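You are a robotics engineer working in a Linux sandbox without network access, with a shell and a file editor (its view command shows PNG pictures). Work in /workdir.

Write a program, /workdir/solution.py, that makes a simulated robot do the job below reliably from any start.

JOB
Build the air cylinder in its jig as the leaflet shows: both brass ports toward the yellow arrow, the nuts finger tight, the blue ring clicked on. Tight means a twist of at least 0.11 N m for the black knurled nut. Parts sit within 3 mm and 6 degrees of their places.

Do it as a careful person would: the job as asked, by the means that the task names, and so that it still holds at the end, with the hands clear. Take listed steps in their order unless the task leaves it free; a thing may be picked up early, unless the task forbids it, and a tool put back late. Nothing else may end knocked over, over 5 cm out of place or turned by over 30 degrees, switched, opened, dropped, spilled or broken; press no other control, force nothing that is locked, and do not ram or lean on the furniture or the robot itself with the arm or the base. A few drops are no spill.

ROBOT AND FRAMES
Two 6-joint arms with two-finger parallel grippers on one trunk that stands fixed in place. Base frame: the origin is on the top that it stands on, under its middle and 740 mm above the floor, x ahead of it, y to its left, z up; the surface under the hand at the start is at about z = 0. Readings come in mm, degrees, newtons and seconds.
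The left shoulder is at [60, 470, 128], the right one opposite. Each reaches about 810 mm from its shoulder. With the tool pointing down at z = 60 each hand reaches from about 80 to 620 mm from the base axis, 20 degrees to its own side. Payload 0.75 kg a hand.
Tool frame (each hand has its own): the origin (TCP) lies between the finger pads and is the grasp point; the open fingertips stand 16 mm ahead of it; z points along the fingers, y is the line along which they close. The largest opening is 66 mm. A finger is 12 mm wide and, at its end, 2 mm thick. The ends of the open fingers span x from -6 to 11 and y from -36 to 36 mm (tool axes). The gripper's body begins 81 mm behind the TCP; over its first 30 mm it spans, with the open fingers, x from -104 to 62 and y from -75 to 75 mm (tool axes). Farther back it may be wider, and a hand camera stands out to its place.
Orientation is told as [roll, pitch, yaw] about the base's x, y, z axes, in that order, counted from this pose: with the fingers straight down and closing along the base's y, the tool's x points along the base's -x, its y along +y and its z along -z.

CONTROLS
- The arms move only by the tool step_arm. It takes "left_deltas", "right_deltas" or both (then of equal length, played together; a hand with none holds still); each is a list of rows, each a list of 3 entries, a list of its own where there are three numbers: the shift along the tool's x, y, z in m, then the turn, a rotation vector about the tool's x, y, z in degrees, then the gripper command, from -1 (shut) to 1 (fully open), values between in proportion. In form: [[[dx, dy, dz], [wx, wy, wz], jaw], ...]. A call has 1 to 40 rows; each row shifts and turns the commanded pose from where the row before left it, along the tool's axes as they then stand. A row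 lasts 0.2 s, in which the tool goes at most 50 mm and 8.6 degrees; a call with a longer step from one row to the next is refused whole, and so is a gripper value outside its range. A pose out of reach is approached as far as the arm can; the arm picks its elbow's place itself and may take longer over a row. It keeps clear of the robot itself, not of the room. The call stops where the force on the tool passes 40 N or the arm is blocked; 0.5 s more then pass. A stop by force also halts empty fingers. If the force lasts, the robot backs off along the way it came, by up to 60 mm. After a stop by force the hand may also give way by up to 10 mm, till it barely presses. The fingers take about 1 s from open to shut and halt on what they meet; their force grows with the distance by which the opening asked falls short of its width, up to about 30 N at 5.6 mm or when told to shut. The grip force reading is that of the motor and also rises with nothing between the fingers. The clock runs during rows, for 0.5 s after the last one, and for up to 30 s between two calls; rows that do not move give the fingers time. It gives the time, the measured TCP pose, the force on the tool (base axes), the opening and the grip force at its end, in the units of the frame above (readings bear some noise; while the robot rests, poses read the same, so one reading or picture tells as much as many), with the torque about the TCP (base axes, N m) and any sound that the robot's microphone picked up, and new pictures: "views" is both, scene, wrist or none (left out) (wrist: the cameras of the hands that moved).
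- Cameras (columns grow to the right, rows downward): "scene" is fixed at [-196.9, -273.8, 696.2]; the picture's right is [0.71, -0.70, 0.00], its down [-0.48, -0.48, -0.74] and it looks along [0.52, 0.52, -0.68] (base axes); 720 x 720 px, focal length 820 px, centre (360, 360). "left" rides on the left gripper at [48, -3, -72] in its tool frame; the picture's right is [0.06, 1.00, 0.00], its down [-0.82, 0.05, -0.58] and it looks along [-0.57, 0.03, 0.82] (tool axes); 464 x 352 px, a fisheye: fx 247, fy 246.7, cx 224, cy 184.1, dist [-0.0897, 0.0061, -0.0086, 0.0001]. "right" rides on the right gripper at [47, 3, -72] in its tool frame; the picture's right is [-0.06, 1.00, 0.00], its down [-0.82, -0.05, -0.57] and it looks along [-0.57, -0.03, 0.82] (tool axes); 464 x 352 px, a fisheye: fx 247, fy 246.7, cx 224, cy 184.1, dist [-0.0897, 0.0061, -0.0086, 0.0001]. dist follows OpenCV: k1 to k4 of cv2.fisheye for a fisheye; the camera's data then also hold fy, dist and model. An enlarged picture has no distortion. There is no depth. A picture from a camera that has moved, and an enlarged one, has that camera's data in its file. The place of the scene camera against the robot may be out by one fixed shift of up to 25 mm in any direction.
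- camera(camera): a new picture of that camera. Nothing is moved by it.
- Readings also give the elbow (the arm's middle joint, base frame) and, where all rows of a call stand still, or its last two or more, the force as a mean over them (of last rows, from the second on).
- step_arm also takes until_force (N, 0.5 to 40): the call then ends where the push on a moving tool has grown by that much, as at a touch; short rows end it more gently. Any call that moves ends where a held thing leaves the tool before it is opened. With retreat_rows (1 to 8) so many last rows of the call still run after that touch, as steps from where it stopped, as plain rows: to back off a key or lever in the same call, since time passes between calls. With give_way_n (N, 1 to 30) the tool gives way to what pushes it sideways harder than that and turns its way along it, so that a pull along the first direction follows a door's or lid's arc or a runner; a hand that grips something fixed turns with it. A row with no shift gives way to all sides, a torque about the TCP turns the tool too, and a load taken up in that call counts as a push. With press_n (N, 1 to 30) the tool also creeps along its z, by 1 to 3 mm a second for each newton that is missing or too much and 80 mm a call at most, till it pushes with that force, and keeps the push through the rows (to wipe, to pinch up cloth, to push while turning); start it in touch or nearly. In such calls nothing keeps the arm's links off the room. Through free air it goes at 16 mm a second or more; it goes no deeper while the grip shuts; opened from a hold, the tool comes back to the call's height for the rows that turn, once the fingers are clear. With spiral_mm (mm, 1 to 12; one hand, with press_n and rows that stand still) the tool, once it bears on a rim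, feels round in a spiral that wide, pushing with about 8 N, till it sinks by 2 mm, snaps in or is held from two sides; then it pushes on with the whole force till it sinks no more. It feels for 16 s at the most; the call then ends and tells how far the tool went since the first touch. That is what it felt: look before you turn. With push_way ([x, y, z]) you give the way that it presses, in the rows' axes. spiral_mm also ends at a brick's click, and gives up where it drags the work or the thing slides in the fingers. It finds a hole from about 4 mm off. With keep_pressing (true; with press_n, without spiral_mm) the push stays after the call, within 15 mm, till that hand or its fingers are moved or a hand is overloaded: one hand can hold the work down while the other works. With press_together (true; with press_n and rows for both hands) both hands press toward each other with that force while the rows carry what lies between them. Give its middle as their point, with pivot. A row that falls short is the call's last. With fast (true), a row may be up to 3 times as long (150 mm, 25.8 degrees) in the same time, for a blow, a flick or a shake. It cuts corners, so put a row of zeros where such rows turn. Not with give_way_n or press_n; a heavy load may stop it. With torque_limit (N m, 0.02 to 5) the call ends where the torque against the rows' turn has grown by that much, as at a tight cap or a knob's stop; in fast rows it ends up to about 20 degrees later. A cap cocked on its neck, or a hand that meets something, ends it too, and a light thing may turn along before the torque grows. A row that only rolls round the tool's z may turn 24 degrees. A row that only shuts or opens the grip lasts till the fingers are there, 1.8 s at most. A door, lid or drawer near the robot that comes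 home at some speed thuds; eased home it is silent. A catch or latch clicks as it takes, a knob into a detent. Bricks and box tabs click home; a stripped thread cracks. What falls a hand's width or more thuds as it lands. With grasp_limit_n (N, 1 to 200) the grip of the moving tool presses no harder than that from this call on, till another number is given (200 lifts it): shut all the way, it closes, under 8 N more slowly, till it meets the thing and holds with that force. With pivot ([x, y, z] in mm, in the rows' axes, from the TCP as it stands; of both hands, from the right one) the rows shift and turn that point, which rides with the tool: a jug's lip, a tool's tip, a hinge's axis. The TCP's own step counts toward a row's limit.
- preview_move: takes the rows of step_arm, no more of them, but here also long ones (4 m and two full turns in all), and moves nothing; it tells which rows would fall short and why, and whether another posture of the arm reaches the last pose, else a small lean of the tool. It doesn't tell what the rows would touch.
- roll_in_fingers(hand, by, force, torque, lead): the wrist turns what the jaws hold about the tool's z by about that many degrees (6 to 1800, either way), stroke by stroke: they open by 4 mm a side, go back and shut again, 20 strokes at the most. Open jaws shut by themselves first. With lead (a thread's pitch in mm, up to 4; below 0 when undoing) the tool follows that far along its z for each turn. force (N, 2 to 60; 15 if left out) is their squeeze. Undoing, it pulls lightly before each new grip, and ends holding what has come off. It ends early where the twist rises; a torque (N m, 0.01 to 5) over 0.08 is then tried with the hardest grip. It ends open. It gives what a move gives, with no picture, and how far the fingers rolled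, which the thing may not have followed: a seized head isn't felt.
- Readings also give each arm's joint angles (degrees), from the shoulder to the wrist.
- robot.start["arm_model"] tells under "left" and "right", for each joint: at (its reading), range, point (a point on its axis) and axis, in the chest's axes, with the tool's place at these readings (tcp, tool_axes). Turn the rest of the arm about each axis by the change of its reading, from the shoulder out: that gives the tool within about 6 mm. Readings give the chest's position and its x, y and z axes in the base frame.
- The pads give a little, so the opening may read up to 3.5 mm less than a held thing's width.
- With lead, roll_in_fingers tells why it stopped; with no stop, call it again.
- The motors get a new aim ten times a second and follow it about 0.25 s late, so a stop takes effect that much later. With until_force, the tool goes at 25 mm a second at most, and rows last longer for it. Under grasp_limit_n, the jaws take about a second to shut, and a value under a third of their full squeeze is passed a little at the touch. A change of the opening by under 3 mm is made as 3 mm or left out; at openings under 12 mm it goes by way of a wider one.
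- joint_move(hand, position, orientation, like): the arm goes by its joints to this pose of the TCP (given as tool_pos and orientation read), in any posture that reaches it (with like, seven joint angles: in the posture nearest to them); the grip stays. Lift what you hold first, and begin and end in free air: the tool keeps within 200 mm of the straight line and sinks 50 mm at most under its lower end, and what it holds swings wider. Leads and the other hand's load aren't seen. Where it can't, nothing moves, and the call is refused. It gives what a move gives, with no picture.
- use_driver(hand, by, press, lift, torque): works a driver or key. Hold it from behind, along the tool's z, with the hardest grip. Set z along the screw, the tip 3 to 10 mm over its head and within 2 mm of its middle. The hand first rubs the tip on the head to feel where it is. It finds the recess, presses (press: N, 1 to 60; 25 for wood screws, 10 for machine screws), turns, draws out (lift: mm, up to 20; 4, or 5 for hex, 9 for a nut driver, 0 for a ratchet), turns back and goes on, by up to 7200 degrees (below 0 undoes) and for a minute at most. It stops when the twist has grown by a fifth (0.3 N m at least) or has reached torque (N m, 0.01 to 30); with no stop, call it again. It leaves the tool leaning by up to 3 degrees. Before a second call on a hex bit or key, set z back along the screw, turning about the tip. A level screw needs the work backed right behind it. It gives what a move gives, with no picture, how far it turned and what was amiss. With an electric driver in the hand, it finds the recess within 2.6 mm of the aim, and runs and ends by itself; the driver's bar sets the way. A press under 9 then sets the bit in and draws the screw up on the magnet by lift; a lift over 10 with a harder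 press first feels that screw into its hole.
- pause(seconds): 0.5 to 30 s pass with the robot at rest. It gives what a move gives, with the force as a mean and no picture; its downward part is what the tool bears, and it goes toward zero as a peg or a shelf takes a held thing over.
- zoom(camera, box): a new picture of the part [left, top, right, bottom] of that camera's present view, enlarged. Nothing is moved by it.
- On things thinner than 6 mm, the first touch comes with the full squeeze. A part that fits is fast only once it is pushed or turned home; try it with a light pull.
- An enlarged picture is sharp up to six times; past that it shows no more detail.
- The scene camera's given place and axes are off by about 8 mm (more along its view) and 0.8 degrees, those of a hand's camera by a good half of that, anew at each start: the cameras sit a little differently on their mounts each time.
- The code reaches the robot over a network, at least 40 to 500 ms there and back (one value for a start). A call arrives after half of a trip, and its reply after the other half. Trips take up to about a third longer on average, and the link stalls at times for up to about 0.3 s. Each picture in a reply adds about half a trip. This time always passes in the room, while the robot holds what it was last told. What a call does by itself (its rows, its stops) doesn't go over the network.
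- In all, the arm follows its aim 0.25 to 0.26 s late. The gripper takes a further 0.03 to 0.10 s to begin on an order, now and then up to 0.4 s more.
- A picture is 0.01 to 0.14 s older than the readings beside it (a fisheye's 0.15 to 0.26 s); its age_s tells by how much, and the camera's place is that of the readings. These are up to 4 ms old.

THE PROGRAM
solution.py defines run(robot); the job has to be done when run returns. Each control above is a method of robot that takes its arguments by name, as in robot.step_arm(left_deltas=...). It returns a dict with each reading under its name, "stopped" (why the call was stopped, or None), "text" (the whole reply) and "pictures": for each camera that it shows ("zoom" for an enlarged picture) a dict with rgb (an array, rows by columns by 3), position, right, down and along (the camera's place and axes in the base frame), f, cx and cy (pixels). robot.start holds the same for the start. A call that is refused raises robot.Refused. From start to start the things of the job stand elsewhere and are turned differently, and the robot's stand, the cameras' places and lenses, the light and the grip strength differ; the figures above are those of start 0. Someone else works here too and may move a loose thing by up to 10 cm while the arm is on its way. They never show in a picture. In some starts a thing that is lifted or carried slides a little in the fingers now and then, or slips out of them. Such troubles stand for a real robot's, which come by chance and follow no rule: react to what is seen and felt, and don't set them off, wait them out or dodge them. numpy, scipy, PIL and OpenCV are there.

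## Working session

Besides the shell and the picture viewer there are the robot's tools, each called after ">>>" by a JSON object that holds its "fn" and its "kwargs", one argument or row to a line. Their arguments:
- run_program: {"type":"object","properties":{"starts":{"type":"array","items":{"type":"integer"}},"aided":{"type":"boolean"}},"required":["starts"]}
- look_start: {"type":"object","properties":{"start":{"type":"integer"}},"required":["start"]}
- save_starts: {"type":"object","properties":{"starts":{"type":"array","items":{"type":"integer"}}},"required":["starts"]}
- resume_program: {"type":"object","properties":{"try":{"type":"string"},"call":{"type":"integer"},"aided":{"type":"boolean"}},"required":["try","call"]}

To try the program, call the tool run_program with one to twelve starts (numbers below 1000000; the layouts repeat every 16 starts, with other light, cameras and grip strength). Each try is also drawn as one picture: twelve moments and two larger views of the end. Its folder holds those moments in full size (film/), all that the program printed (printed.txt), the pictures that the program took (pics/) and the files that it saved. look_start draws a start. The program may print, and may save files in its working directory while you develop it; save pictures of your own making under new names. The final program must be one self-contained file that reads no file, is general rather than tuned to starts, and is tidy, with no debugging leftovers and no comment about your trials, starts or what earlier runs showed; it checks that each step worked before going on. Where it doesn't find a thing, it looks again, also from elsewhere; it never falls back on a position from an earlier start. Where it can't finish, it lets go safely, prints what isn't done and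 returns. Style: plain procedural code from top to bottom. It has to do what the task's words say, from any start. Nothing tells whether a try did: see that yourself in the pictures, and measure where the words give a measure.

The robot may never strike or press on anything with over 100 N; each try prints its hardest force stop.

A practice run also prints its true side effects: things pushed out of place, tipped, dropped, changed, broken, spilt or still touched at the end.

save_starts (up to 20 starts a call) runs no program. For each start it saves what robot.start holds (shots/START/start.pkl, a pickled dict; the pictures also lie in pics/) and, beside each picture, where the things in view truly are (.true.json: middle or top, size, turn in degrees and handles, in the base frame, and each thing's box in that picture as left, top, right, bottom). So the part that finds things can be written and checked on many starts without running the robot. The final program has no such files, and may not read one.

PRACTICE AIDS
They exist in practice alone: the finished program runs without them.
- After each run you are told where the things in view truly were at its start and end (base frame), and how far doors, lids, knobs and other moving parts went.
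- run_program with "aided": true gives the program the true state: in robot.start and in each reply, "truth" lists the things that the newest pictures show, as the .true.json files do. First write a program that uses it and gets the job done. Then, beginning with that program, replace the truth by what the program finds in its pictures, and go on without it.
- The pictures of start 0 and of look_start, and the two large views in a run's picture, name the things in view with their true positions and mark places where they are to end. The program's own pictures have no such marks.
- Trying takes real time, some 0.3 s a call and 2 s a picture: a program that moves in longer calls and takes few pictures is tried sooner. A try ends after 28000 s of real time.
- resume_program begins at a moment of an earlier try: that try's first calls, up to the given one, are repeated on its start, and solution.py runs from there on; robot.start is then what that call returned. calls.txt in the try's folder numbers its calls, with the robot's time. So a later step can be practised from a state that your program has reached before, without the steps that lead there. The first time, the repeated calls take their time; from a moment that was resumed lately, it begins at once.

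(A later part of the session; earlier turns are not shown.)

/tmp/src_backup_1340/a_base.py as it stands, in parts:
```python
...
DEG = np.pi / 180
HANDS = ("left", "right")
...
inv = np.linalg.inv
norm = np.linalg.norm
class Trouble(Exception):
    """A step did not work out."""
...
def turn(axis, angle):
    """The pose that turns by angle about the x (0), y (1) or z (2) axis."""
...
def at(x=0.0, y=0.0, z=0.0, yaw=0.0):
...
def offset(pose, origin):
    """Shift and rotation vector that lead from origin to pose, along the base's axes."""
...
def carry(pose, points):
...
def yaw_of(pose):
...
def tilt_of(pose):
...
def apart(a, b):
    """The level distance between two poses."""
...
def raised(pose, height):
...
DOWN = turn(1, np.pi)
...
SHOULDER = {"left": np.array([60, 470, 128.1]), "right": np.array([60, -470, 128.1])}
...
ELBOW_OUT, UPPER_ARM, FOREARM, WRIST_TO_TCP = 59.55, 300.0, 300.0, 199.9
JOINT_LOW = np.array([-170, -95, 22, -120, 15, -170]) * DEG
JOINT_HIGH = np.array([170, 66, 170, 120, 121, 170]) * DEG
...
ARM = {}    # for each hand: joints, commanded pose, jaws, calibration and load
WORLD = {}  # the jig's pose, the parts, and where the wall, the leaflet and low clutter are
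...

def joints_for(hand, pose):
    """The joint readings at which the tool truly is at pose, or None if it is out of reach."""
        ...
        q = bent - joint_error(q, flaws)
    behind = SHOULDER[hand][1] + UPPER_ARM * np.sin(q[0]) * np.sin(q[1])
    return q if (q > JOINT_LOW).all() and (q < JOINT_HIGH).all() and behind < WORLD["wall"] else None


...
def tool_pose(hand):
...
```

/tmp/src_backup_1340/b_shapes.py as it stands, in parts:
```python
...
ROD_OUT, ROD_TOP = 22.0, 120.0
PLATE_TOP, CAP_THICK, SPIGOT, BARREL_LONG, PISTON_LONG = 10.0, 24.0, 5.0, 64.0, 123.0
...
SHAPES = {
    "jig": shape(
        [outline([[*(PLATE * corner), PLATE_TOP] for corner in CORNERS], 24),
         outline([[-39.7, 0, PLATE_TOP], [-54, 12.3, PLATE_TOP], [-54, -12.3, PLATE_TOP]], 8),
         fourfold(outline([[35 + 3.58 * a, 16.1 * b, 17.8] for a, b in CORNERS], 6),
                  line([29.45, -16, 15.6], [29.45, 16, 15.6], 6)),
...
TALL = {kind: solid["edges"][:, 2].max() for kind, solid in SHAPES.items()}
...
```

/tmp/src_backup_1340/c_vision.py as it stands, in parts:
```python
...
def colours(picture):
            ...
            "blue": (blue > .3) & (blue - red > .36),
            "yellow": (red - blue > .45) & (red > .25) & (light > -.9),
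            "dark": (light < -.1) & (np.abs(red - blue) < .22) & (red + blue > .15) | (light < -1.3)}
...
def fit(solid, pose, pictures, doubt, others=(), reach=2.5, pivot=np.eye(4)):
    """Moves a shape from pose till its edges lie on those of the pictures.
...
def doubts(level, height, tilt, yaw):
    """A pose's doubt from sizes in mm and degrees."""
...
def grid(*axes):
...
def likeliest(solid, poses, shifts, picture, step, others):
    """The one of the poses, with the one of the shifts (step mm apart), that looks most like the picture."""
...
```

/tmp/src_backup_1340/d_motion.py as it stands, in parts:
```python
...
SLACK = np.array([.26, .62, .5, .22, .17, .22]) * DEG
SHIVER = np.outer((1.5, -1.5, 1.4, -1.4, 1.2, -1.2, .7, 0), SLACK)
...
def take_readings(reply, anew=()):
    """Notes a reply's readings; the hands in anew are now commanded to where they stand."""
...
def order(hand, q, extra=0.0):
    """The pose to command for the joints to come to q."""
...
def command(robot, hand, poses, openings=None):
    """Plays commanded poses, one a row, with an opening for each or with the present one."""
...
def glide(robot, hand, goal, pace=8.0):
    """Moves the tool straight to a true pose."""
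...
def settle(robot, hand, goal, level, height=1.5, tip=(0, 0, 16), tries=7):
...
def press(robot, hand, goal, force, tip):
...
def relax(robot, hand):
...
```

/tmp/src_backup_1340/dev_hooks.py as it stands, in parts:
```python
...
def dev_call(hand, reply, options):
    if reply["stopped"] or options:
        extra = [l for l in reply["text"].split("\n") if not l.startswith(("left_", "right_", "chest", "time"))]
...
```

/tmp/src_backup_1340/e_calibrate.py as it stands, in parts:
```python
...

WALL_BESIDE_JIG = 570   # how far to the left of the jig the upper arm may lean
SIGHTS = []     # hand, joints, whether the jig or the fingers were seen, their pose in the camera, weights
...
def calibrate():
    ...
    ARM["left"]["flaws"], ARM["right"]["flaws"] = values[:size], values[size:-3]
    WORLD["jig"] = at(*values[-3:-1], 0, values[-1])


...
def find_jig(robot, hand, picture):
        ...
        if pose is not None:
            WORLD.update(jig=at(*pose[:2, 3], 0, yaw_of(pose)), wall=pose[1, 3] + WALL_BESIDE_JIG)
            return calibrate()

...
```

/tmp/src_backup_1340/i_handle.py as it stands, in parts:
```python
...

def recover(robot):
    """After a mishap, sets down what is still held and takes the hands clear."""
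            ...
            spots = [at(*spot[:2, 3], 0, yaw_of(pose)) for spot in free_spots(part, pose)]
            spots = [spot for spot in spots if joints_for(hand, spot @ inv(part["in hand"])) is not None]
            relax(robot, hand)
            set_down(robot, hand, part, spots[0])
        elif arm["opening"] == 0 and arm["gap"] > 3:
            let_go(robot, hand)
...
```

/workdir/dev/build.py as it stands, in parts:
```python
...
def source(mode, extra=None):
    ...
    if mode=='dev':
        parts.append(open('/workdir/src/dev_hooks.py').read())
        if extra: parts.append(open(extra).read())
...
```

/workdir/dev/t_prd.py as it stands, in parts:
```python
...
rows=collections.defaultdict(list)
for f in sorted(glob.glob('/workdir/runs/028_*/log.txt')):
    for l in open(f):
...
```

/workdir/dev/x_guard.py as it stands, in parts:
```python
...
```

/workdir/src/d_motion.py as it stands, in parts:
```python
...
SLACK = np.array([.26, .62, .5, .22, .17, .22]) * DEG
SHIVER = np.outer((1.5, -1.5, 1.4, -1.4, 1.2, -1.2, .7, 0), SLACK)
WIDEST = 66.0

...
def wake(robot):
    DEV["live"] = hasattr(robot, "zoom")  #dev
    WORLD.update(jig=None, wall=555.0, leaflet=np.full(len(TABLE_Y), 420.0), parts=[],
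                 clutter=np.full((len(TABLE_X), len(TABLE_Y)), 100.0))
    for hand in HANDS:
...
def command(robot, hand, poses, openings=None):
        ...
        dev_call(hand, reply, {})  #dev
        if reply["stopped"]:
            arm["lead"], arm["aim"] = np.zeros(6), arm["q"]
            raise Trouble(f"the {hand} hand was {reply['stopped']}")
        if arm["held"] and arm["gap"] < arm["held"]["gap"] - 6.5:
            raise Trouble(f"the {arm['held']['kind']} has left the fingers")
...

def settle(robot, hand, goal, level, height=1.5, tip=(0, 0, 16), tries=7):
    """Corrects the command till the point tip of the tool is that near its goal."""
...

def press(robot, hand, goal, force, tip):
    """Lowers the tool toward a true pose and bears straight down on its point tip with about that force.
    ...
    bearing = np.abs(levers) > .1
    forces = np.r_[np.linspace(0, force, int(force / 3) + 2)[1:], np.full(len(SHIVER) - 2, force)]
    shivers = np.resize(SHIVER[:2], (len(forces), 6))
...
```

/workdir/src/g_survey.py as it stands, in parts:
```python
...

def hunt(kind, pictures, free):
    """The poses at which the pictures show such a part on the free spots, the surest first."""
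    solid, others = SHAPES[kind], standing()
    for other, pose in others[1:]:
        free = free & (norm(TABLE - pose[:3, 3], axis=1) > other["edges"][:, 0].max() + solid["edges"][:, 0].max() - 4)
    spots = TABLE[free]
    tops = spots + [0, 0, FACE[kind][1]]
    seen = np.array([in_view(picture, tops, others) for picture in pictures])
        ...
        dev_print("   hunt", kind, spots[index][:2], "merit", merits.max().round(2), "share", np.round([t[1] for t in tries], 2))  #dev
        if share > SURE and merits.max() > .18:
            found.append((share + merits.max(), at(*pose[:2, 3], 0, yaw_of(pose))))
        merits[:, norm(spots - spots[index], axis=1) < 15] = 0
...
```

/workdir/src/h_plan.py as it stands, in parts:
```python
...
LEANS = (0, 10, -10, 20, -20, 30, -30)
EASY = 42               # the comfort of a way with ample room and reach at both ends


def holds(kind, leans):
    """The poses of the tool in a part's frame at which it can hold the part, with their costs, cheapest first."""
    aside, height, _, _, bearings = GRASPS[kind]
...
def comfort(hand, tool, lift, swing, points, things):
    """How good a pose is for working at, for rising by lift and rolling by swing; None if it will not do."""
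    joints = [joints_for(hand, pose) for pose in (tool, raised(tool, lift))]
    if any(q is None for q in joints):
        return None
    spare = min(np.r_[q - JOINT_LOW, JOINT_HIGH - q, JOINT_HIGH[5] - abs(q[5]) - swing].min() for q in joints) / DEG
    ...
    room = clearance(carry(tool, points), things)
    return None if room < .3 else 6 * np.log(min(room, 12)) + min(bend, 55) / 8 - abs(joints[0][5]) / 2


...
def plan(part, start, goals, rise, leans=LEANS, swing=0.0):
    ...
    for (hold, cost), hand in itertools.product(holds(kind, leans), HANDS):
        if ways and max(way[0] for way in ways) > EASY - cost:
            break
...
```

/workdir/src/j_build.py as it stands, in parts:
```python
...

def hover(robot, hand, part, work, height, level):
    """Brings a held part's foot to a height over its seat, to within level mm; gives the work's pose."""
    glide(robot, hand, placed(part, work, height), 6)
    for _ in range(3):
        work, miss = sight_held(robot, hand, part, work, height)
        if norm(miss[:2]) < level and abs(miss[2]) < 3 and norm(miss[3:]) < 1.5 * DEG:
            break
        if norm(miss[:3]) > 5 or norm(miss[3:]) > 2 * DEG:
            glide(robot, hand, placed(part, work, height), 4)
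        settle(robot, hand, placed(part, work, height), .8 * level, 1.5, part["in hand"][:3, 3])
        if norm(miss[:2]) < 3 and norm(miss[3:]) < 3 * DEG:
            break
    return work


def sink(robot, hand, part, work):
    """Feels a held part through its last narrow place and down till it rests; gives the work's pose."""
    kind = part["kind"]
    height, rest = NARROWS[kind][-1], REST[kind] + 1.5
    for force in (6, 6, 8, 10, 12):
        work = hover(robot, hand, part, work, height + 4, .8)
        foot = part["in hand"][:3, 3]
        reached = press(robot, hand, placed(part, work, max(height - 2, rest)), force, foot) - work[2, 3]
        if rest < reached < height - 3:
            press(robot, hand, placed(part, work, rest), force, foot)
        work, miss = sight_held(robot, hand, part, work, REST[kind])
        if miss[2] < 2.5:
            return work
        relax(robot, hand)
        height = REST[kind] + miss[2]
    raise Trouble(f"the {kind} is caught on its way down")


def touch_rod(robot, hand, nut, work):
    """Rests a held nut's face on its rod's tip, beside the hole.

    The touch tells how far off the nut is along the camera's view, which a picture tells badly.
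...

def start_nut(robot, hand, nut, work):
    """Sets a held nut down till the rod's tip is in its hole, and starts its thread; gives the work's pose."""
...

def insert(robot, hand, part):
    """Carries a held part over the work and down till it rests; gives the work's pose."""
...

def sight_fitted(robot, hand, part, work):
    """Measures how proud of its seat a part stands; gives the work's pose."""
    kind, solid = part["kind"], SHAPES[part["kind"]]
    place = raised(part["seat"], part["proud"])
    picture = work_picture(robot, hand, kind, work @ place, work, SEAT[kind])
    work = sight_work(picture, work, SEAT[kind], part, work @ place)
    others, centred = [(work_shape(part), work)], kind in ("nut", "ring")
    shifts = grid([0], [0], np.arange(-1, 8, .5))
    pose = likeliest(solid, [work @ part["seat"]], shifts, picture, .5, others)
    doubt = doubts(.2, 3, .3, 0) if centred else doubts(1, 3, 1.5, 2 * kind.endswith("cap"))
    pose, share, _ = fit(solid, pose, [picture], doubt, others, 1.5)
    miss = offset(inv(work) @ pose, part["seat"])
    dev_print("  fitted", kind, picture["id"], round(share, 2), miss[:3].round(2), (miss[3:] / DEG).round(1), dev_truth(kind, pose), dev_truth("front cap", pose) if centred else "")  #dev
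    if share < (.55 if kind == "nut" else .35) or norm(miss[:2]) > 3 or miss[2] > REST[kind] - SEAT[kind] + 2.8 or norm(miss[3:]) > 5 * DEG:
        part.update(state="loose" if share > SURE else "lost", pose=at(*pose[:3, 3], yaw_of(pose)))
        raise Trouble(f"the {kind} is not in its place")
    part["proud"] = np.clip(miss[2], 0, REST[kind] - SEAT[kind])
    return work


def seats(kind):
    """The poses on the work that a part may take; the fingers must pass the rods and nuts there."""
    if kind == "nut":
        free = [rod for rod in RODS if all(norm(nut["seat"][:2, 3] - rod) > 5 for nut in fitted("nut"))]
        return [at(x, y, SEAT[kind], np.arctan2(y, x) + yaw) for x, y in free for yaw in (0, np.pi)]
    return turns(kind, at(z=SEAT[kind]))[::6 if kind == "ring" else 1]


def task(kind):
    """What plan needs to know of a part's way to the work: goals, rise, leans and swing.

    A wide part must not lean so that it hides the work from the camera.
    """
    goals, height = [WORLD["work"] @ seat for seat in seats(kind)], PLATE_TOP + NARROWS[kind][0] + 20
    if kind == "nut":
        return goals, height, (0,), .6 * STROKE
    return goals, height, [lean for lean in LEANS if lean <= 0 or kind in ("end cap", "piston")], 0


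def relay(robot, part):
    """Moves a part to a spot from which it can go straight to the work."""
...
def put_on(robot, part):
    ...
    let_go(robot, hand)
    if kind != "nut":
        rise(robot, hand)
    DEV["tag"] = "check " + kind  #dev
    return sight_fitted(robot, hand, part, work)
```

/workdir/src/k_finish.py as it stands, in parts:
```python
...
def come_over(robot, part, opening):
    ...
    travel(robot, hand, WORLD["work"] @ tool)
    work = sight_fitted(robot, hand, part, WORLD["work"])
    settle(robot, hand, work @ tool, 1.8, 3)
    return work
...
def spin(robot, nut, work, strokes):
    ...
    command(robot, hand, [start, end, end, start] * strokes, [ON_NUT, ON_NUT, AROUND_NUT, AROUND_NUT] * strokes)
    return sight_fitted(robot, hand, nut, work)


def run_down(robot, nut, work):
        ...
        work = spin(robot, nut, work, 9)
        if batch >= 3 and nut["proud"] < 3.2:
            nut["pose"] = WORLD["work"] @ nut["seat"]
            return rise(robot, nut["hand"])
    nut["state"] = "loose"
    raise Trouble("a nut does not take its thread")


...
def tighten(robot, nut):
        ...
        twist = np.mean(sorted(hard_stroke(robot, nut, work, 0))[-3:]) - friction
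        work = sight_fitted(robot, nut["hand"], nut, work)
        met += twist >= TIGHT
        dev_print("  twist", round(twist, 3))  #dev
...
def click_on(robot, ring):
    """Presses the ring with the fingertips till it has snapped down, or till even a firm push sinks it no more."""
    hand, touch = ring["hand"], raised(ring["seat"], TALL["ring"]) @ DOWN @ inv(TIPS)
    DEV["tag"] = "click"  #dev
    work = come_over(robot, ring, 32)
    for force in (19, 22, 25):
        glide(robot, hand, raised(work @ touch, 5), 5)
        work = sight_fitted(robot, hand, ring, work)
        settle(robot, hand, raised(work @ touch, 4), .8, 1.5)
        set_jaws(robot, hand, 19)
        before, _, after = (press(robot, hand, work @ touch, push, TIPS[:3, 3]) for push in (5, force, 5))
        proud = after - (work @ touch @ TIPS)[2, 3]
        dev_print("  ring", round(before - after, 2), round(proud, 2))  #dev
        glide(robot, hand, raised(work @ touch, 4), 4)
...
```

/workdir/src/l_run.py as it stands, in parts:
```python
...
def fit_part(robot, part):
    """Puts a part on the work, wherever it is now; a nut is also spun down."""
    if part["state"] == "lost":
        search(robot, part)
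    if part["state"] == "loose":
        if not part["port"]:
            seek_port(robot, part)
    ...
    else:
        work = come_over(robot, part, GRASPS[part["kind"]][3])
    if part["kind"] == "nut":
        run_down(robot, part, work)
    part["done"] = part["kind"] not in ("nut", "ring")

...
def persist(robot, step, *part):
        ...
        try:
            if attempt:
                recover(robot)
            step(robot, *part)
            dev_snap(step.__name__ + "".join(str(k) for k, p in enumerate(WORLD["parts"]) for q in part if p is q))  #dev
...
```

```bash
cd /workdir && cp -r src /tmp/src_028 && python3 - <<'E'
import re
def sub(f, a, b, n=1):
    s=open('src/'+f).read(); assert s.count(a)>=1, (f,a); assert n!=1 or s.count(a)==1, (f,a,s.count(a)); open('src/'+f,'w').write(s.replace(a,b))
sub('c_vision.py','(red - blue > .45) & (red > .25) & (light > -.9)','(red - blue > .45) & ((red > .25) | (red - blue > .7)) & (light > -.9)')
# wall
sub('e_calibrate.py','WALL_BESIDE_JIG = 570','WALL_BESIDE_JIG = 562')
sub('e_calibrate.py','    WORLD["jig"] = at(*values[-3:-1], 0, values[-1])\n','    WORLD.update(jig=at(*values[-3:-1], 0, values[-1]), wall=values[-2] + WALL_BESIDE_JIG)\n')
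sub('e_calibrate.py','            WORLD.update(jig=at(*pose[:2, 3], 0, yaw_of(pose)), wall=pose[1, 3] + WALL_BESIDE_JIG)\n','            WORLD["jig"] = at(*pose[:2, 3], 0, yaw_of(pose))\n')
# motion
sub('d_motion.py','SHIVER = np.outer((1.5, -1.5, 1.4, -1.4, 1.2, -1.2, .7, 0), SLACK)\n',
 'SHIVER = np.outer((1.5, -1.5, 1.4, -1.4, 1.2, -1.2, .7, 0), SLACK * [1, 1, -1, 1, 1, 1])\nSIDEWAYS = np.array([1, 0, 0, 1, 0, 1], bool)           # the joints that take the tool out of the arm\'s plane\n')
sub('d_motion.py','parts=[],\n','parts=[], retries=0,\n')
sub('d_motion.py','''        if reply["stopped"]:
            arm["lead"], arm["aim"] = np.zeros(6), arm["q"]
            raise Trouble(f"the {hand} hand was {reply['stopped']}")
''','''        if reply["stopped"] or "out of reach" in reply["text"]:
            arm["lead"], arm["aim"] = np.zeros(6), arm["q"]
            if not reply["stopped"]:
                arm["command"] = order(hand, arm["q"])
                raise Trouble(f"the {hand} hand fell short of its aim")
            if hand == "left" and "upper arm" in reply["stopped"]:
                WORLD["wall"] = min(WORLD["wall"], elbow_side(hand, arm["q"]) - 15)
            raise Trouble(f"the {hand} hand was {reply['stopped']}")
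''')
sub('dev_hooks.py','if reply["stopped"] or options:','if reply["stopped"] or options or "out of reach" in reply["text"] or "heard" in reply["text"]:')
sub('a_base.py','''def joints_for(hand, pose):''','''def elbow_side(hand, q):
    """How far to the left the end of the upper arm is."""
    return SHOULDER[hand][1] + UPPER_ARM * np.sin(q[0]) * np.sin(q[1])


def joints_for(hand, pose):''')
sub('a_base.py','''    behind = SHOULDER[hand][1] + UPPER_ARM * np.sin(q[0]) * np.sin(q[1])
    return q if (q > JOINT_LOW).all() and (q < JOINT_HIGH).all() and behind < WORLD["wall"] else None''',
'''    return q if (q > JOINT_LOW).all() and (q < JOINT_HIGH).all() and elbow_side(hand, q) < WORLD["wall"] else None''')
s=open('src/d_motion.py').read()
a=s.index('def settle('); b=s.index('def press(')
s=s[:a]+'''def settle(robot, hand, goal, level, height=1.5, tip=(0, 0, 16)):
    """Corrects the command till the point tip of the tool is that near its goal.

    The joints that move the tool in the arm's plane, or those that move it sideways, are left
    alone once they are right.
    """
    arm, wanted = ARM[hand], joints_for(hand, goal)
    if wanted is None:
        raise Trouble(f"the {hand} hand cannot reach that far")
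    for attempt in range(12):
        ease, outward = 1 + .07 * attempt, turn(2, wanted[0])[:3, :3]
        miss = (carry(tool_pose(hand), tip) - carry(goal, tip)) @ outward / [level, level, height] / ease
        askew = norm(offset(tool_pose(hand), goal)[3:]) > DEG * ease
        if norm(miss[:2]) < 1 and abs(miss[2]) < 1 and not askew:
            break
        off = np.where(SIDEWAYS, abs(miss[1]) > .7, abs(miss[0]) > .7 or abs(miss[2]) > 1) | askew | (attempt == 0)
        gain = 0 if arm["lead"].any() else .9 if attempt < 2 else .5
        arm["bias"] = (arm["bias"] + gain * off * (arm["aim"] - arm["q"])).clip(-4 * DEG, 4 * DEG)
        arm["lead"], arm["aim"] = np.zeros(6), wanted
        command(robot, hand, [order(hand, wanted, extra * off) for extra in SHIVER])
    dev_print("   settle", hand, attempt, (carry(tool_pose(hand), tip) - carry(goal, tip)).round(2))  #dev


'''+s[b:]
open('src/d_motion.py','w').write(s)
sub('d_motion.py','forces = np.r_[np.linspace(0, force, int(force / 3) + 2)[1:]','forces = np.r_[np.linspace(0, force, int(force / 3) + 2)[1:]')
# hunt: no second find of a known part
sub('g_survey.py','''    for other, pose in others[1:]:
        free = free & (norm(TABLE - pose[:3, 3], axis=1) > other["edges"][:, 0].max() + solid["edges"][:, 0].max() - 4)
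    spots = TABLE[free]
''','''    spots = TABLE[free & vacant(TABLE, solid, others[1:])]
''')
sub('g_survey.py','''def hunt(kind, pictures, free):''','''def vacant(spots, solid, others):
    """For each spot, whether a shape could stand there beside the other (shape, pose) pairs."""
    gaps = [norm(spots - pose[:3, 3], axis=1) - other["edges"][:, 0].max() for other, pose in others]
    return np.min(gaps + [np.full(len(spots), np.inf)], axis=0) > solid["edges"][:, 0].max() - 4


def hunt(kind, pictures, free):''')
sub('g_survey.py','''        if share > SURE and merits.max() > .18:
''','''        known = others[1:] + [(solid, other) for _, other in found]
        if share > SURE and merits.max() > .18 and vacant(pose[None, :3, 3], solid, known)[0]:
''')
# plan: variety after mishaps
sub('h_plan.py','''    return None if room < .3 else 6 * np.log(min(room, 12)) + min(bend, 55) / 8 - abs(joints[0][5]) / 2
''','''    whim = 2 * WORLD["retries"] * DICE.random()
    return None if room < .3 else 6 * np.log(min(room, 12)) + min(bend, 55) / 8 - abs(joints[0][5]) / 2 + whim
''')
sub('h_plan.py','''    """How good a pose is for working at, for rising by lift and rolling by swing; None if it will not do."""''',
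'''    """How good a pose is for working at, for rising by lift and rolling by swing; None if it will not do.

    After mishaps chance has a growing say, so that a bad way is not chosen again and again.
    """''')
sub('h_plan.py','> EASY - cost:','> EASY + 4 * WORLD["retries"] - cost:')
sub('h_plan.py','at both ends\n\n\ndef holds','at both ends\nDICE = np.random.default_rng(0)\n\n\ndef holds')
sub('l_run.py','''        try:
            if attempt:
''','''        WORLD["retries"] = attempt
        try:
            if attempt:
''')
E
grep -n "tries=" src/*.py dev/x_*.py | head
```

```text
src/d_motion.py:28:    WORLD.update(jig=None, wall=555.0, leaflet=np.full(len(TABLE_Y), 420.0), parts=[], retries=0,
```

```bash
cd /workdir && python3 - <<'E'
def sub(f, a, b):
    s=open('src/'+f).read(); assert s.count(a)==1, (f,a,s.count(a)); open('src/'+f,'w').write(s.replace(a,b))
def between(f, a, b, new):
    s=open('src/'+f).read(); i=s.index(a); j=s.index(b,i) if b else len(s); open('src/'+f,'w').write(s[:i]+new+s[j:])
between('j_build.py','def hover(','def touch_rod(','''def hover(robot, hand, part, work, height, level):
    """Brings a held part's foot to a height over its seat, to within level mm; gives the work's pose."""
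    glide(robot, hand, placed(part, work, height + 2.5), 6)
    for _ in range(3):
        work, miss = sight_held(robot, hand, part, work, height)
        if norm(miss[:2]) < level and -2.5 < miss[2] < 5 and norm(miss[3:]) < 1.5 * DEG:
            break
        if norm(miss[:2]) > 5 or abs(miss[2]) > 7 or norm(miss[3:]) > 2 * DEG:
            glide(robot, hand, placed(part, work, height + 1), 4)
        settle(robot, hand, placed(part, work, height + .5), .8 * level, 1.8, part["in hand"][:3, 3])
        if norm(miss[:2]) < 3 and norm(miss[3:]) < 3 * DEG:
            break
    return work


def sink(robot, hand, part, work):
    """Feels a held part through its last narrow place and down till it rests; gives the work's pose."""
    kind = part["kind"]
    height, rest = NARROWS[kind][-1], REST[kind] + 1.5
    for force in (6, 6, 8, 10, 12):
        work = hover(robot, hand, part, work, height + 4, .8)
        foot = part["in hand"][:3, 3]
        for goal, push in ((height - 4, 1), (height - 1, force)):
            if height - 4 > rest and carry(tool_pose(hand), foot)[2] - work[2, 3] > height - 2.5:
                press(robot, hand, placed(part, work, goal), push, foot)
        if carry(tool_pose(hand), foot)[2] - work[2, 3] < height - 2.5 or height - 4 <= rest:
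            press(robot, hand, placed(part, work, rest), force, foot)
        work, miss = sight_held(robot, hand, part, work, REST[kind])
        if miss[2] < (3.5 if kind in ("piston", "ring") else 2.5):
            return work
        relax(robot, hand)
        height = REST[kind] + miss[2]
    raise Trouble(f"the {kind} is caught on its way down")


''')
between('j_build.py','def start_nut(','def insert(','''def roll(robot, hand, nut, *angles):
    """Rolls a held nut about its own axis, and keeps the push on it."""
    start, axis = ARM[hand]["command"], at(*nut["in hand"][:3, 3])
    command(robot, hand, [start @ axis @ turn(2, angle) @ inv(axis) for angle in angles])


def start_nut(robot, hand, nut, work):
    """Sets a held nut down till the rod's tip is in its hole, and starts its thread; gives the work's pose.

    A nut that has missed is turned back before it is lifted, in case the thread has caught.
    """
    for _ in range(4):
        work = hover(robot, hand, nut, work, ROD_TOP + 4, 3)
        work, beside = touch_rod(robot, hand, nut, work)
        foot = nut["in hand"][:3, 3]
        glide(robot, hand, raised(tool_pose(hand), 5), 2)
        for _ in range(2):
            settle(robot, hand, placed(nut, work, ROD_TOP + 4), .6, 1.5, foot)
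            drop = beside - press(robot, hand, placed(nut, work, ROD_TOP + .5), 5, foot)
            dev_print("  nut drop", round(drop, 2))  #dev
            if 1.3 < drop < 4:
                roll(robot, hand, nut, -STROKE / 2, STROKE / 2)
                return work
            roll(robot, hand, nut, -STROKE / 2)
            glide(robot, hand, raised(tool_pose(hand), 8), 2)
            glide(robot, hand, placed(nut, work, ROD_TOP + 6), 2)
    raise Trouble("a nut does not find its rod")


''')
between('j_build.py','def sight_fitted(','def seats(','''def sight_fitted(robot, hand, part, work):
    """Measures how proud of its seat a part stands; gives the work's pose and whether the part shows there."""
    kind, solid = part["kind"], SHAPES[part["kind"]]
    place = raised(part["seat"], part["proud"])
    picture = work_picture(robot, hand, kind, work @ place, work, SEAT[kind])
    work = sight_work(picture, work, SEAT[kind], part, work @ place)
    others, centred = [(work_shape(part), work)], kind in ("nut", "ring")
    shifts = grid([0], [0], np.arange(-1, 8, .5))
    pose = likeliest(solid, [work @ part["seat"]], shifts, picture, .5, others)
    doubt = doubts(.45, 3, .5, 0) if centred else doubts(1, 3, 1.5, 2 * kind.endswith("cap"))
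    pose, share, _ = fit(solid, pose, [picture], doubt, others, 1.5)
    miss, most = offset(inv(work) @ pose, part["seat"]), REST[kind] - SEAT[kind]
    dev_print("  fitted", kind, picture["id"], round(share, 2), miss[:3].round(2), (miss[3:] / DEG).round(1), dev_truth(kind, pose), dev_truth("front cap", pose) if centred else "")  #dev
    there = share > (.55 if centred else .35) and norm(miss[:2]) < 3.5 and miss[2] < most + 6 and tilt_of(pose) < 6 * DEG
    if there:
        part["proud"] = np.clip(miss[2], 0, most)
    return work, there


def on_seat(robot, part):
    """Whether a part shows on its seat, from one side or another."""
    hand, middle = part["hand"], carry(WORLD["work"] @ part["seat"], [0, 0, TALL[part["kind"]] / 2])
    for roll_by in (0, 80, -80):
        pose = vantage(hand, middle, PISTON_TOP + 65 - middle[2], roll_by)
        if pose is not None:
            travel(robot, hand, pose)
            if sight_fitted(robot, hand, part, WORLD["work"])[1]:
                return True
    return False


def check_nut(robot, nut, work):
    """Looks, and in doubt feels, whether a nut is between the open fingers; gives the work's pose."""
    hand = nut["hand"]
    work, there = sight_fitted(robot, hand, nut, work)
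    if not there:
        opening = ARM[hand]["opening"]
        set_jaws(robot, hand, 12)
        there = 13.3 < ARM[hand]["gap"] < 17
        dev_print("  felt", ARM[hand]["gap"])  #dev
        set_jaws(robot, hand, opening)
    if not there:
        nut["state"] = "lost"
        raise Trouble("a nut is not on its rod")
    return work


''')
between('j_build.py','''    if kind != "nut":
        rise(robot, hand)''',None,'''    DEV["tag"] = "check " + kind  #dev
    if kind == "nut":
        return check_nut(robot, part, work)
    rise(robot, hand)
    if not sight_fitted(robot, hand, part, work)[1] and not on_seat(robot, part):
        part["state"] = "lost"
        raise Trouble(f"the {kind} is not in its place")
    return work
''')
sub('k_finish.py','work = sight_fitted(robot, hand, part, WORLD["work"])\n','work = sight_fitted(robot, hand, part, WORLD["work"])[0]\n')
sub('k_finish.py','''    return sight_fitted(robot, hand, nut, work)
''','''    nut["proud"] = max(nut["proud"] - .15 * strokes, 0)
    return check_nut(robot, nut, work)
''')
sub('k_finish.py','''        if batch >= 3 and nut["proud"] < 3.2:
            nut["pose"] = WORLD["work"] @ nut["seat"]
            return rise(robot, nut["hand"])
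    nut["state"] = "loose"
    raise Trouble("a nut does not take its thread")
''','''        if batch >= 3 and nut["proud"] < 3.2:
            break
    nut["pose"] = WORLD["work"] @ raised(nut["seat"], nut["proud"])
    rise(robot, nut["hand"])
''')
sub('k_finish.py','work = sight_fitted(robot, nut["hand"], nut, work)\n','work = check_nut(robot, nut, work)\n')
sub('k_finish.py','''    hand, touch = ring["hand"], raised(ring["seat"], TALL["ring"]) @ DOWN @ inv(TIPS)
    DEV["tag"] = "click"  #dev
''','''    DEV["tag"] = "click"  #dev
    hold = at(z=TALL["ring"]) @ DOWN @ inv(TIPS)
    points, goals = np.vstack([finger_points(32), BODY]), [WORLD["work"] @ seat for seat in seats("ring")]
    ways = [(best_of(hand, hold, goals, PLATE_TOP + PISTON_TOP + 5, 0, points, standing(ring)), hand) for hand in HANDS]
    if not any(way for way, _ in ways):
        raise Trouble("no hand can press the ring")
    (_, goal), hand = max((way for way in ways if way[0]), key=lambda way: way[0][0])
    ring.update(hand=hand, seat=inv(WORLD["work"]) @ goal)
    touch = ring["seat"] @ hold
''')
s=open('src/k_finish.py').read(); s=s.replace('work = sight_fitted(robot, hand, ring, work)\n','work = sight_fitted(robot, hand, ring, work)[0]\n'); open('src/k_finish.py','w').write(s)
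sub('l_run.py','''    """Puts a part on the work, wherever it is now; a nut is also spun down."""
    if part["state"] == "lost":
''','''    """Puts a part on the work, wherever it is now; a nut is also spun down."""
    if part["state"] == "lost" and "seat" in part and apart(part["pose"], WORLD["work"]) < 45 and on_seat(robot, part):
        part.update(state="fitted", pose=WORLD["work"] @ raised(part["seat"], part["proud"]))
    if part["state"] == "lost":
''')
sub('l_run.py','''    else:
        work = come_over(robot, part, GRASPS[part["kind"]][3])
    if part["kind"] == "nut":
''','''    elif part["kind"] == "nut":
        work = come_over(robot, part, GRASPS["nut"][3])
    if part["kind"] == "nut":
''')
sub('i_handle.py','''            spots = [spot for spot in spots if joints_for(hand, spot @ inv(part["in hand"])) is not None]
            relax(robot, hand)
            set_down(robot, hand, part, spots[0])
''','''            points, things = hand_points(hand), standing()
            spots = (spot for spot in spots[WORLD["retries"]:]
                     if comfort(hand, raised(spot @ inv(part["in hand"]), 3), 25, 0, points, things) is not None)
            relax(robot, hand)
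            set_down(robot, hand, part, next(spots, at(*pose[:2, 3], 0, yaw_of(pose))))
''')
E
grep -n "sight_fitted\|on_seat" src/*.py | cut -c1-150; cat dev/t_plan.py
```

```text
src/j_build.py:166:def sight_fitted(robot, hand, part, work):
src/j_build.py:185:def on_seat(robot, part):
src/j_build.py:192:            if sight_fitted(robot, hand, part, WORLD["work"])[1]:
src/j_build.py:200:    work, there = sight_fitted(robot, hand, nut, work)
src/j_build.py:260:    if not sight_fitted(robot, hand, part, work)[1] and not on_seat(robot, part):
src/k_finish.py:16:    work = sight_fitted(robot, hand, part, WORLD["work"])[0]
src/k_finish.py:98:        work = sight_fitted(robot, hand, ring, work)[0]
src/k_finish.py:106:        work = sight_fitted(robot, hand, ring, work)[0]
src/l_run.py:13:    if part["state"] == "lost" and "seat" in part and apart(part["pose"], WORLD["work"]) < 45 and on_seat(robot, part):
exec(open('/workdir/dev/off.py').read())
from truth import layout
r=pickle.load(open('shots/3/start.pkl','rb'))
class R: start=r
wake(R); DEV['quiet']=True
JIG={1:(253,-13),2:(253,85),3:(203,35),4:(203,35),10:(203,35),14:(203,35)}
for st in map(int,sys.argv[1:]) if sys.argv[1:] else range(16):
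    WORLD['leaflet'][:]=600
    WORLD['jig']=at(*JIG.get(st,(253,37))); WORLD['wall']=WORLD['jig'][1,3]+570; WORLD['work']=raised(WORLD['jig'],PLATE_TOP); t=time.time()
    WORLD['parts']=[dict(kind=k,pose=at(*xy,0,st*1.3),state='loose') for k,xy in layout(st)]; out=[]
    for part in WORLD['parts']:
        kind=part['kind']
        tk = task(kind)
        way=plan(part,part['pose'],*tk); s=''
        if way is None:
            try: w=plan_relay(part,*tk)
            except Trouble: out.append(kind+':NONE'); continue
            s=f"{w[0][0]}{round(180-tilt_of(w[1])/DEG)}>{w[3][:2,3].astype(int)}"; part['pose']=w[3]; way=plan(part,part['pose'],*tk)
        room=clearance(carry(way[2]@way[1],np.vstack([finger_points(GRASPS[kind][3]),BODY])),standing(part))
        out.append(f"{kind[0]}:{s}{way[0][0]}{round(180-tilt_of(way[1])/DEG)}"+(f"(r{room:.0f})" if room<6 else "")); part.update(state='fitted',pose=way[3],seat=inv(WORLD['work'])@way[3],proud=0)
    print(st,f'{time.time()-t:.0f}s',*out,flush=True)
```

```bash
cd /workdir && python3 - <<'E'
def sub(f, a, b):
    s=open('src/'+f).read(); assert s.count(a)==1, (f,a,s.count(a)); open('src/'+f,'w').write(s.replace(a,b))
def between(f, a, b, new):
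    s=open('src/'+f).read(); i=s.index(a); j=s.index(b,i) if b else len(s); open('src/'+f,'w').write(s[:i]+new+s[j:])
between('j_build.py','''        for goal, push in ((height - 4, 1)''','''        work, miss = sight_held(robot, hand, part, work, REST[kind])''','''        through = work[2, 3] + max(height - 2.5, rest + 1.5)
        reached = press(robot, hand, placed(part, work, max(height - 4, rest)), 1, foot)
        if reached > through:
            reached = press(robot, hand, placed(part, work, height - 1), force, foot)
        if reached <= through:
            press(robot, hand, placed(part, work, rest), force, foot)
''')
between('i_handle.py','''def recover(''',None,'''def put_aside(robot, hand, part):
    """Sets a held part down on a free spot nearby."""
    pose, points, things = tool_pose(hand) @ part["in hand"], hand_points(hand), standing()
    relax(robot, hand)
    for spot in free_spots(part, pose)[WORLD["retries"]:]:
        spot = spot @ turn(2, yaw_of(pose))
        if comfort(hand, raised(spot @ inv(part["in hand"]), 3), 25, 0, points, things) is not None:
            return set_down(robot, hand, part, spot)
    raise Trouble(f"there is no room to set the {part['kind']} down")


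def recover(robot):
    """After a mishap, sets down what is still held and takes the hands clear."""
    take_readings(robot.pause(seconds=1.5))
    for hand in HANDS:
        arm, part = ARM[hand], ARM[hand]["held"]
        if part and arm["gap"] < part["gap"] - 6.5:
            part.update(state="lost", pose=tool_pose(hand) @ part["in hand"])
            arm["held"] = None
        elif part:
            put_aside(robot, hand, part)
        elif arm["opening"] <= ON_NUT and arm["gap"] > 3:
            let_go(robot, hand)
        rise(robot, hand)
''')
E
export OMP_NUM_THREADS=1; sed -i 's/\[1,3\]+570/[1,3]+WALL_BESIDE_JIG-7/' dev/t_plan.py; nproc; for g in "0 1 2 3" "4 5 6 7" "8 9 10 11" "12 13 14 15"; do python3 dev/t_plan.py $g & done | sort -n; wait
```

```text
1
0 10s e:l0 b:l0 p:l10 f:r20 n:l0 n:r0 n:l0 n:l0 r:l0
1 12s e:l0 b:l0 p:r10 f:r0 n:l0 n:l0 n:l0 n:l0>[380   0]r0 r:r0
2 8s e:l0 b:l0 p:l0 f:l0 n:l0 n:l0 n:l0 n:l0 r:l20
3 10s e:r10 b:l0 p:l0 f:l0 n:r0 n:l0(r5) n:l0 n:l0 r:l0
4 8s e:l0 b:l0 p:l0 f:r0 n:l0 n:l0 n:l0 n:l0 r:l0
5 9s e:l0 b:l10 p:l10 f:r20 n:l0 n:l0 n:l0 n:l0 r:r10
6 11s e:l0 b:r10 p:l0 f:l10 n:l0 n:l10>[260 -90]r0 n:l0 n:l0 r:l0
7 14s e:r0 b:l0 p:l0 f:r20 n:r0 n:l0 n:l20>[380  30]l0 n:l0 r:l10
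8 8s e:l0 b:l0 p:l0 f:l30 n:l0 n:l0 n:l0 n:l0 r:r10
9 11s e:l0 b:r10 p:l0 f:l10 n:l0 n:l0 n:l0 n:l0 r:l20(r2)
10 12s e:l0 b:l0 p:l0 f:r0 n:l0 n:l0 n:l0 n:l0 r:r20
11 9s e:r0 b:r10 p:l0 f:l10 n:l0 n:r0 n:l0 n:l0 r:l0
12 9s e:l0 b:l10 p:l0 f:l0 n:l0 n:r0 n:l0 n:l0 r:r10
13 9s e:r0 b:r10 p:l0 f:r30>[410  30]l0 n:l0 n:r0 n:l0 n:l0 r:l0
14 8s e:l0 b:l0 p:l0 f:r0 n:l0 n:l0 n:l0 n:l0 r:l0
15 10s e:l0 b:r10 p:l0 f:r20 n:l0 n:l0 n:l0 n:l0 r:l0
```

```bash
cd /workdir && export OMP_NUM_THREADS=1; cat dev/t_fake.py | head -12; python3 -m pyflakes --version 2>&1 | head -1; cat > dev/t_mock.py <<'E'
"""whole pipeline on a perfect mock arm with vision stubbed: catches slips of the pen"""
exec(open('/workdir/dev/off.py').read())
run_dir=sys.argv[1]
r=pickle.load(open('shots/3/start.pkl','rb'))
dev_resume(f'/workdir/runs/{run_dir}/snap_survey.pkl'); DEV.update(live=False,quiet='-v' not in sys.argv); WORLD['retries']=0
def dev_snap(name): print('done',name,end='; ')
def dev_trouble(robot,t): pass
def command(robot,hand,poses,openings=None):
    arm=ARM[hand]; arm['command']=poses[-1]; arm['opening']=(openings or [arm['opening']])[-1]; arm['q']=arm['aim'].copy()
    k=DEV['tag'].split(' ',1)[-1]; w=GRASPS[k][2]-1 if k in GRASPS else 15
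    arm['gap']=max(arm['opening'],w); arm['torque']=.2*(arm['opening']==0)
def sight_part(*a): pass
def sight_in_hand(*a): pass
def sight_work(picture,work,*a): return work
def photograph(robot,hand,points): return dict(tool=tool_pose(hand),id=0)
def likeliest(solid,poses,*a): return poses[0]
def fit(solid,pose,*a): return pose,.9,None
plain=press
def press(robot,hand,goal,force,tip):
    z=plain(robot,hand,goal,force,tip)
    if DEV['tag']=='insert nut' and DEV.get('touched'): DEV['touched']=False; return z-2.5
    if DEV['tag']=='insert nut': DEV['touched']=True
    return z
DEV['reply']={h+k:0 for h in HANDS for k in ('_contact_force','_grasp_force')}
P=WORLD['parts']
for p in P[4:]: persist(None,clear_jig,p)
for p in P[:8]: persist(None,fit_part,p)
for p in P[4:]: persist(None,fasten,p)
print([p['done'] for p in P], P[8]['hand'])
E
python3 dev/t_mock.py 028_start21 2>&1 | tail -8; python3 dev/t_mock.py 028_start17 2>&1 | tail -3
```

```text
exec(open('/workdir/dev/off.py').read())
r=pickle.load(open('shots/3/start.pkl','rb'))
class R: start=r
wake(R)
for jig in ([253,90,0],[203,40,0],[253,-10,0]):
  for hand in HANDS:
    out=[]
    for view in ((0, 0, 0), (110, 0, 0), (-110, 0, 0), (-40, 22, -80), (0, 22, 0), (40, 22, 80)):
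        p=vantage(hand,np.array(jig,float),215,*view); out.append(None if p is None else (int(p[2,3]),int(180-tilt_of(p)/DEG)))
    print(jig,hand,out)
python3.13: No module named pyflakes
done clear_jig4; done clear_jig5; done clear_jig6; done clear_jig7; done clear_jig8; done fit_part0; done fit_part1; done fit_part2; done fit_part3; done fit_part4; done fit_part5; done fit_part6; done fit_part7; done fasten4; done fasten5; done fasten6; done fasten7; done fasten8; [True, True, True, True, np.True_, np.True_, np.True_, np.True_, True] left
  File "<string>", line 450, in shows
  File "<string>", line 406, in project
KeyError: 'eye'
```

```bash
cd /workdir && python3 dev/build.py dev dev/x_guard.py && cat > dev/sumry.py <<'E'
"""sumry.py NNN : one line per try, then its troubles"""
import sys,glob,re,os
for d in sorted(glob.glob(f'/workdir/runs/{sys.argv[1]}_start*'),key=lambda d:int(d.split('start')[1])):
    if not os.path.exists(d+'/log.txt'): print(d.split('/')[-1], open(d+'/printed.txt').read()[-400:]); continue
    L=open(d+'/log.txt').read().split('\n'); end=[l for l in L if ' END ' in l or 'CRASH' in l]
    print(d.split('/')[-1], end[-1][:100] if end else 'no end', '| drops', [l.split()[-1] for l in L if 'nut drop' in l], '| felt', [l.split()[-1] for l in L if ' felt ' in l])
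    tr=[l for l in L if 'TROUBLE' in l]
    for l in tr[:int(sys.argv[2]) if len(sys.argv)>2 else 4]: print('     ',re.sub(r' \(the readings.*one|; the commanded.*one','',l)[:190])
    if len(tr)>4: print('      ...',len(tr))
E
```

```text
2002 lines
```

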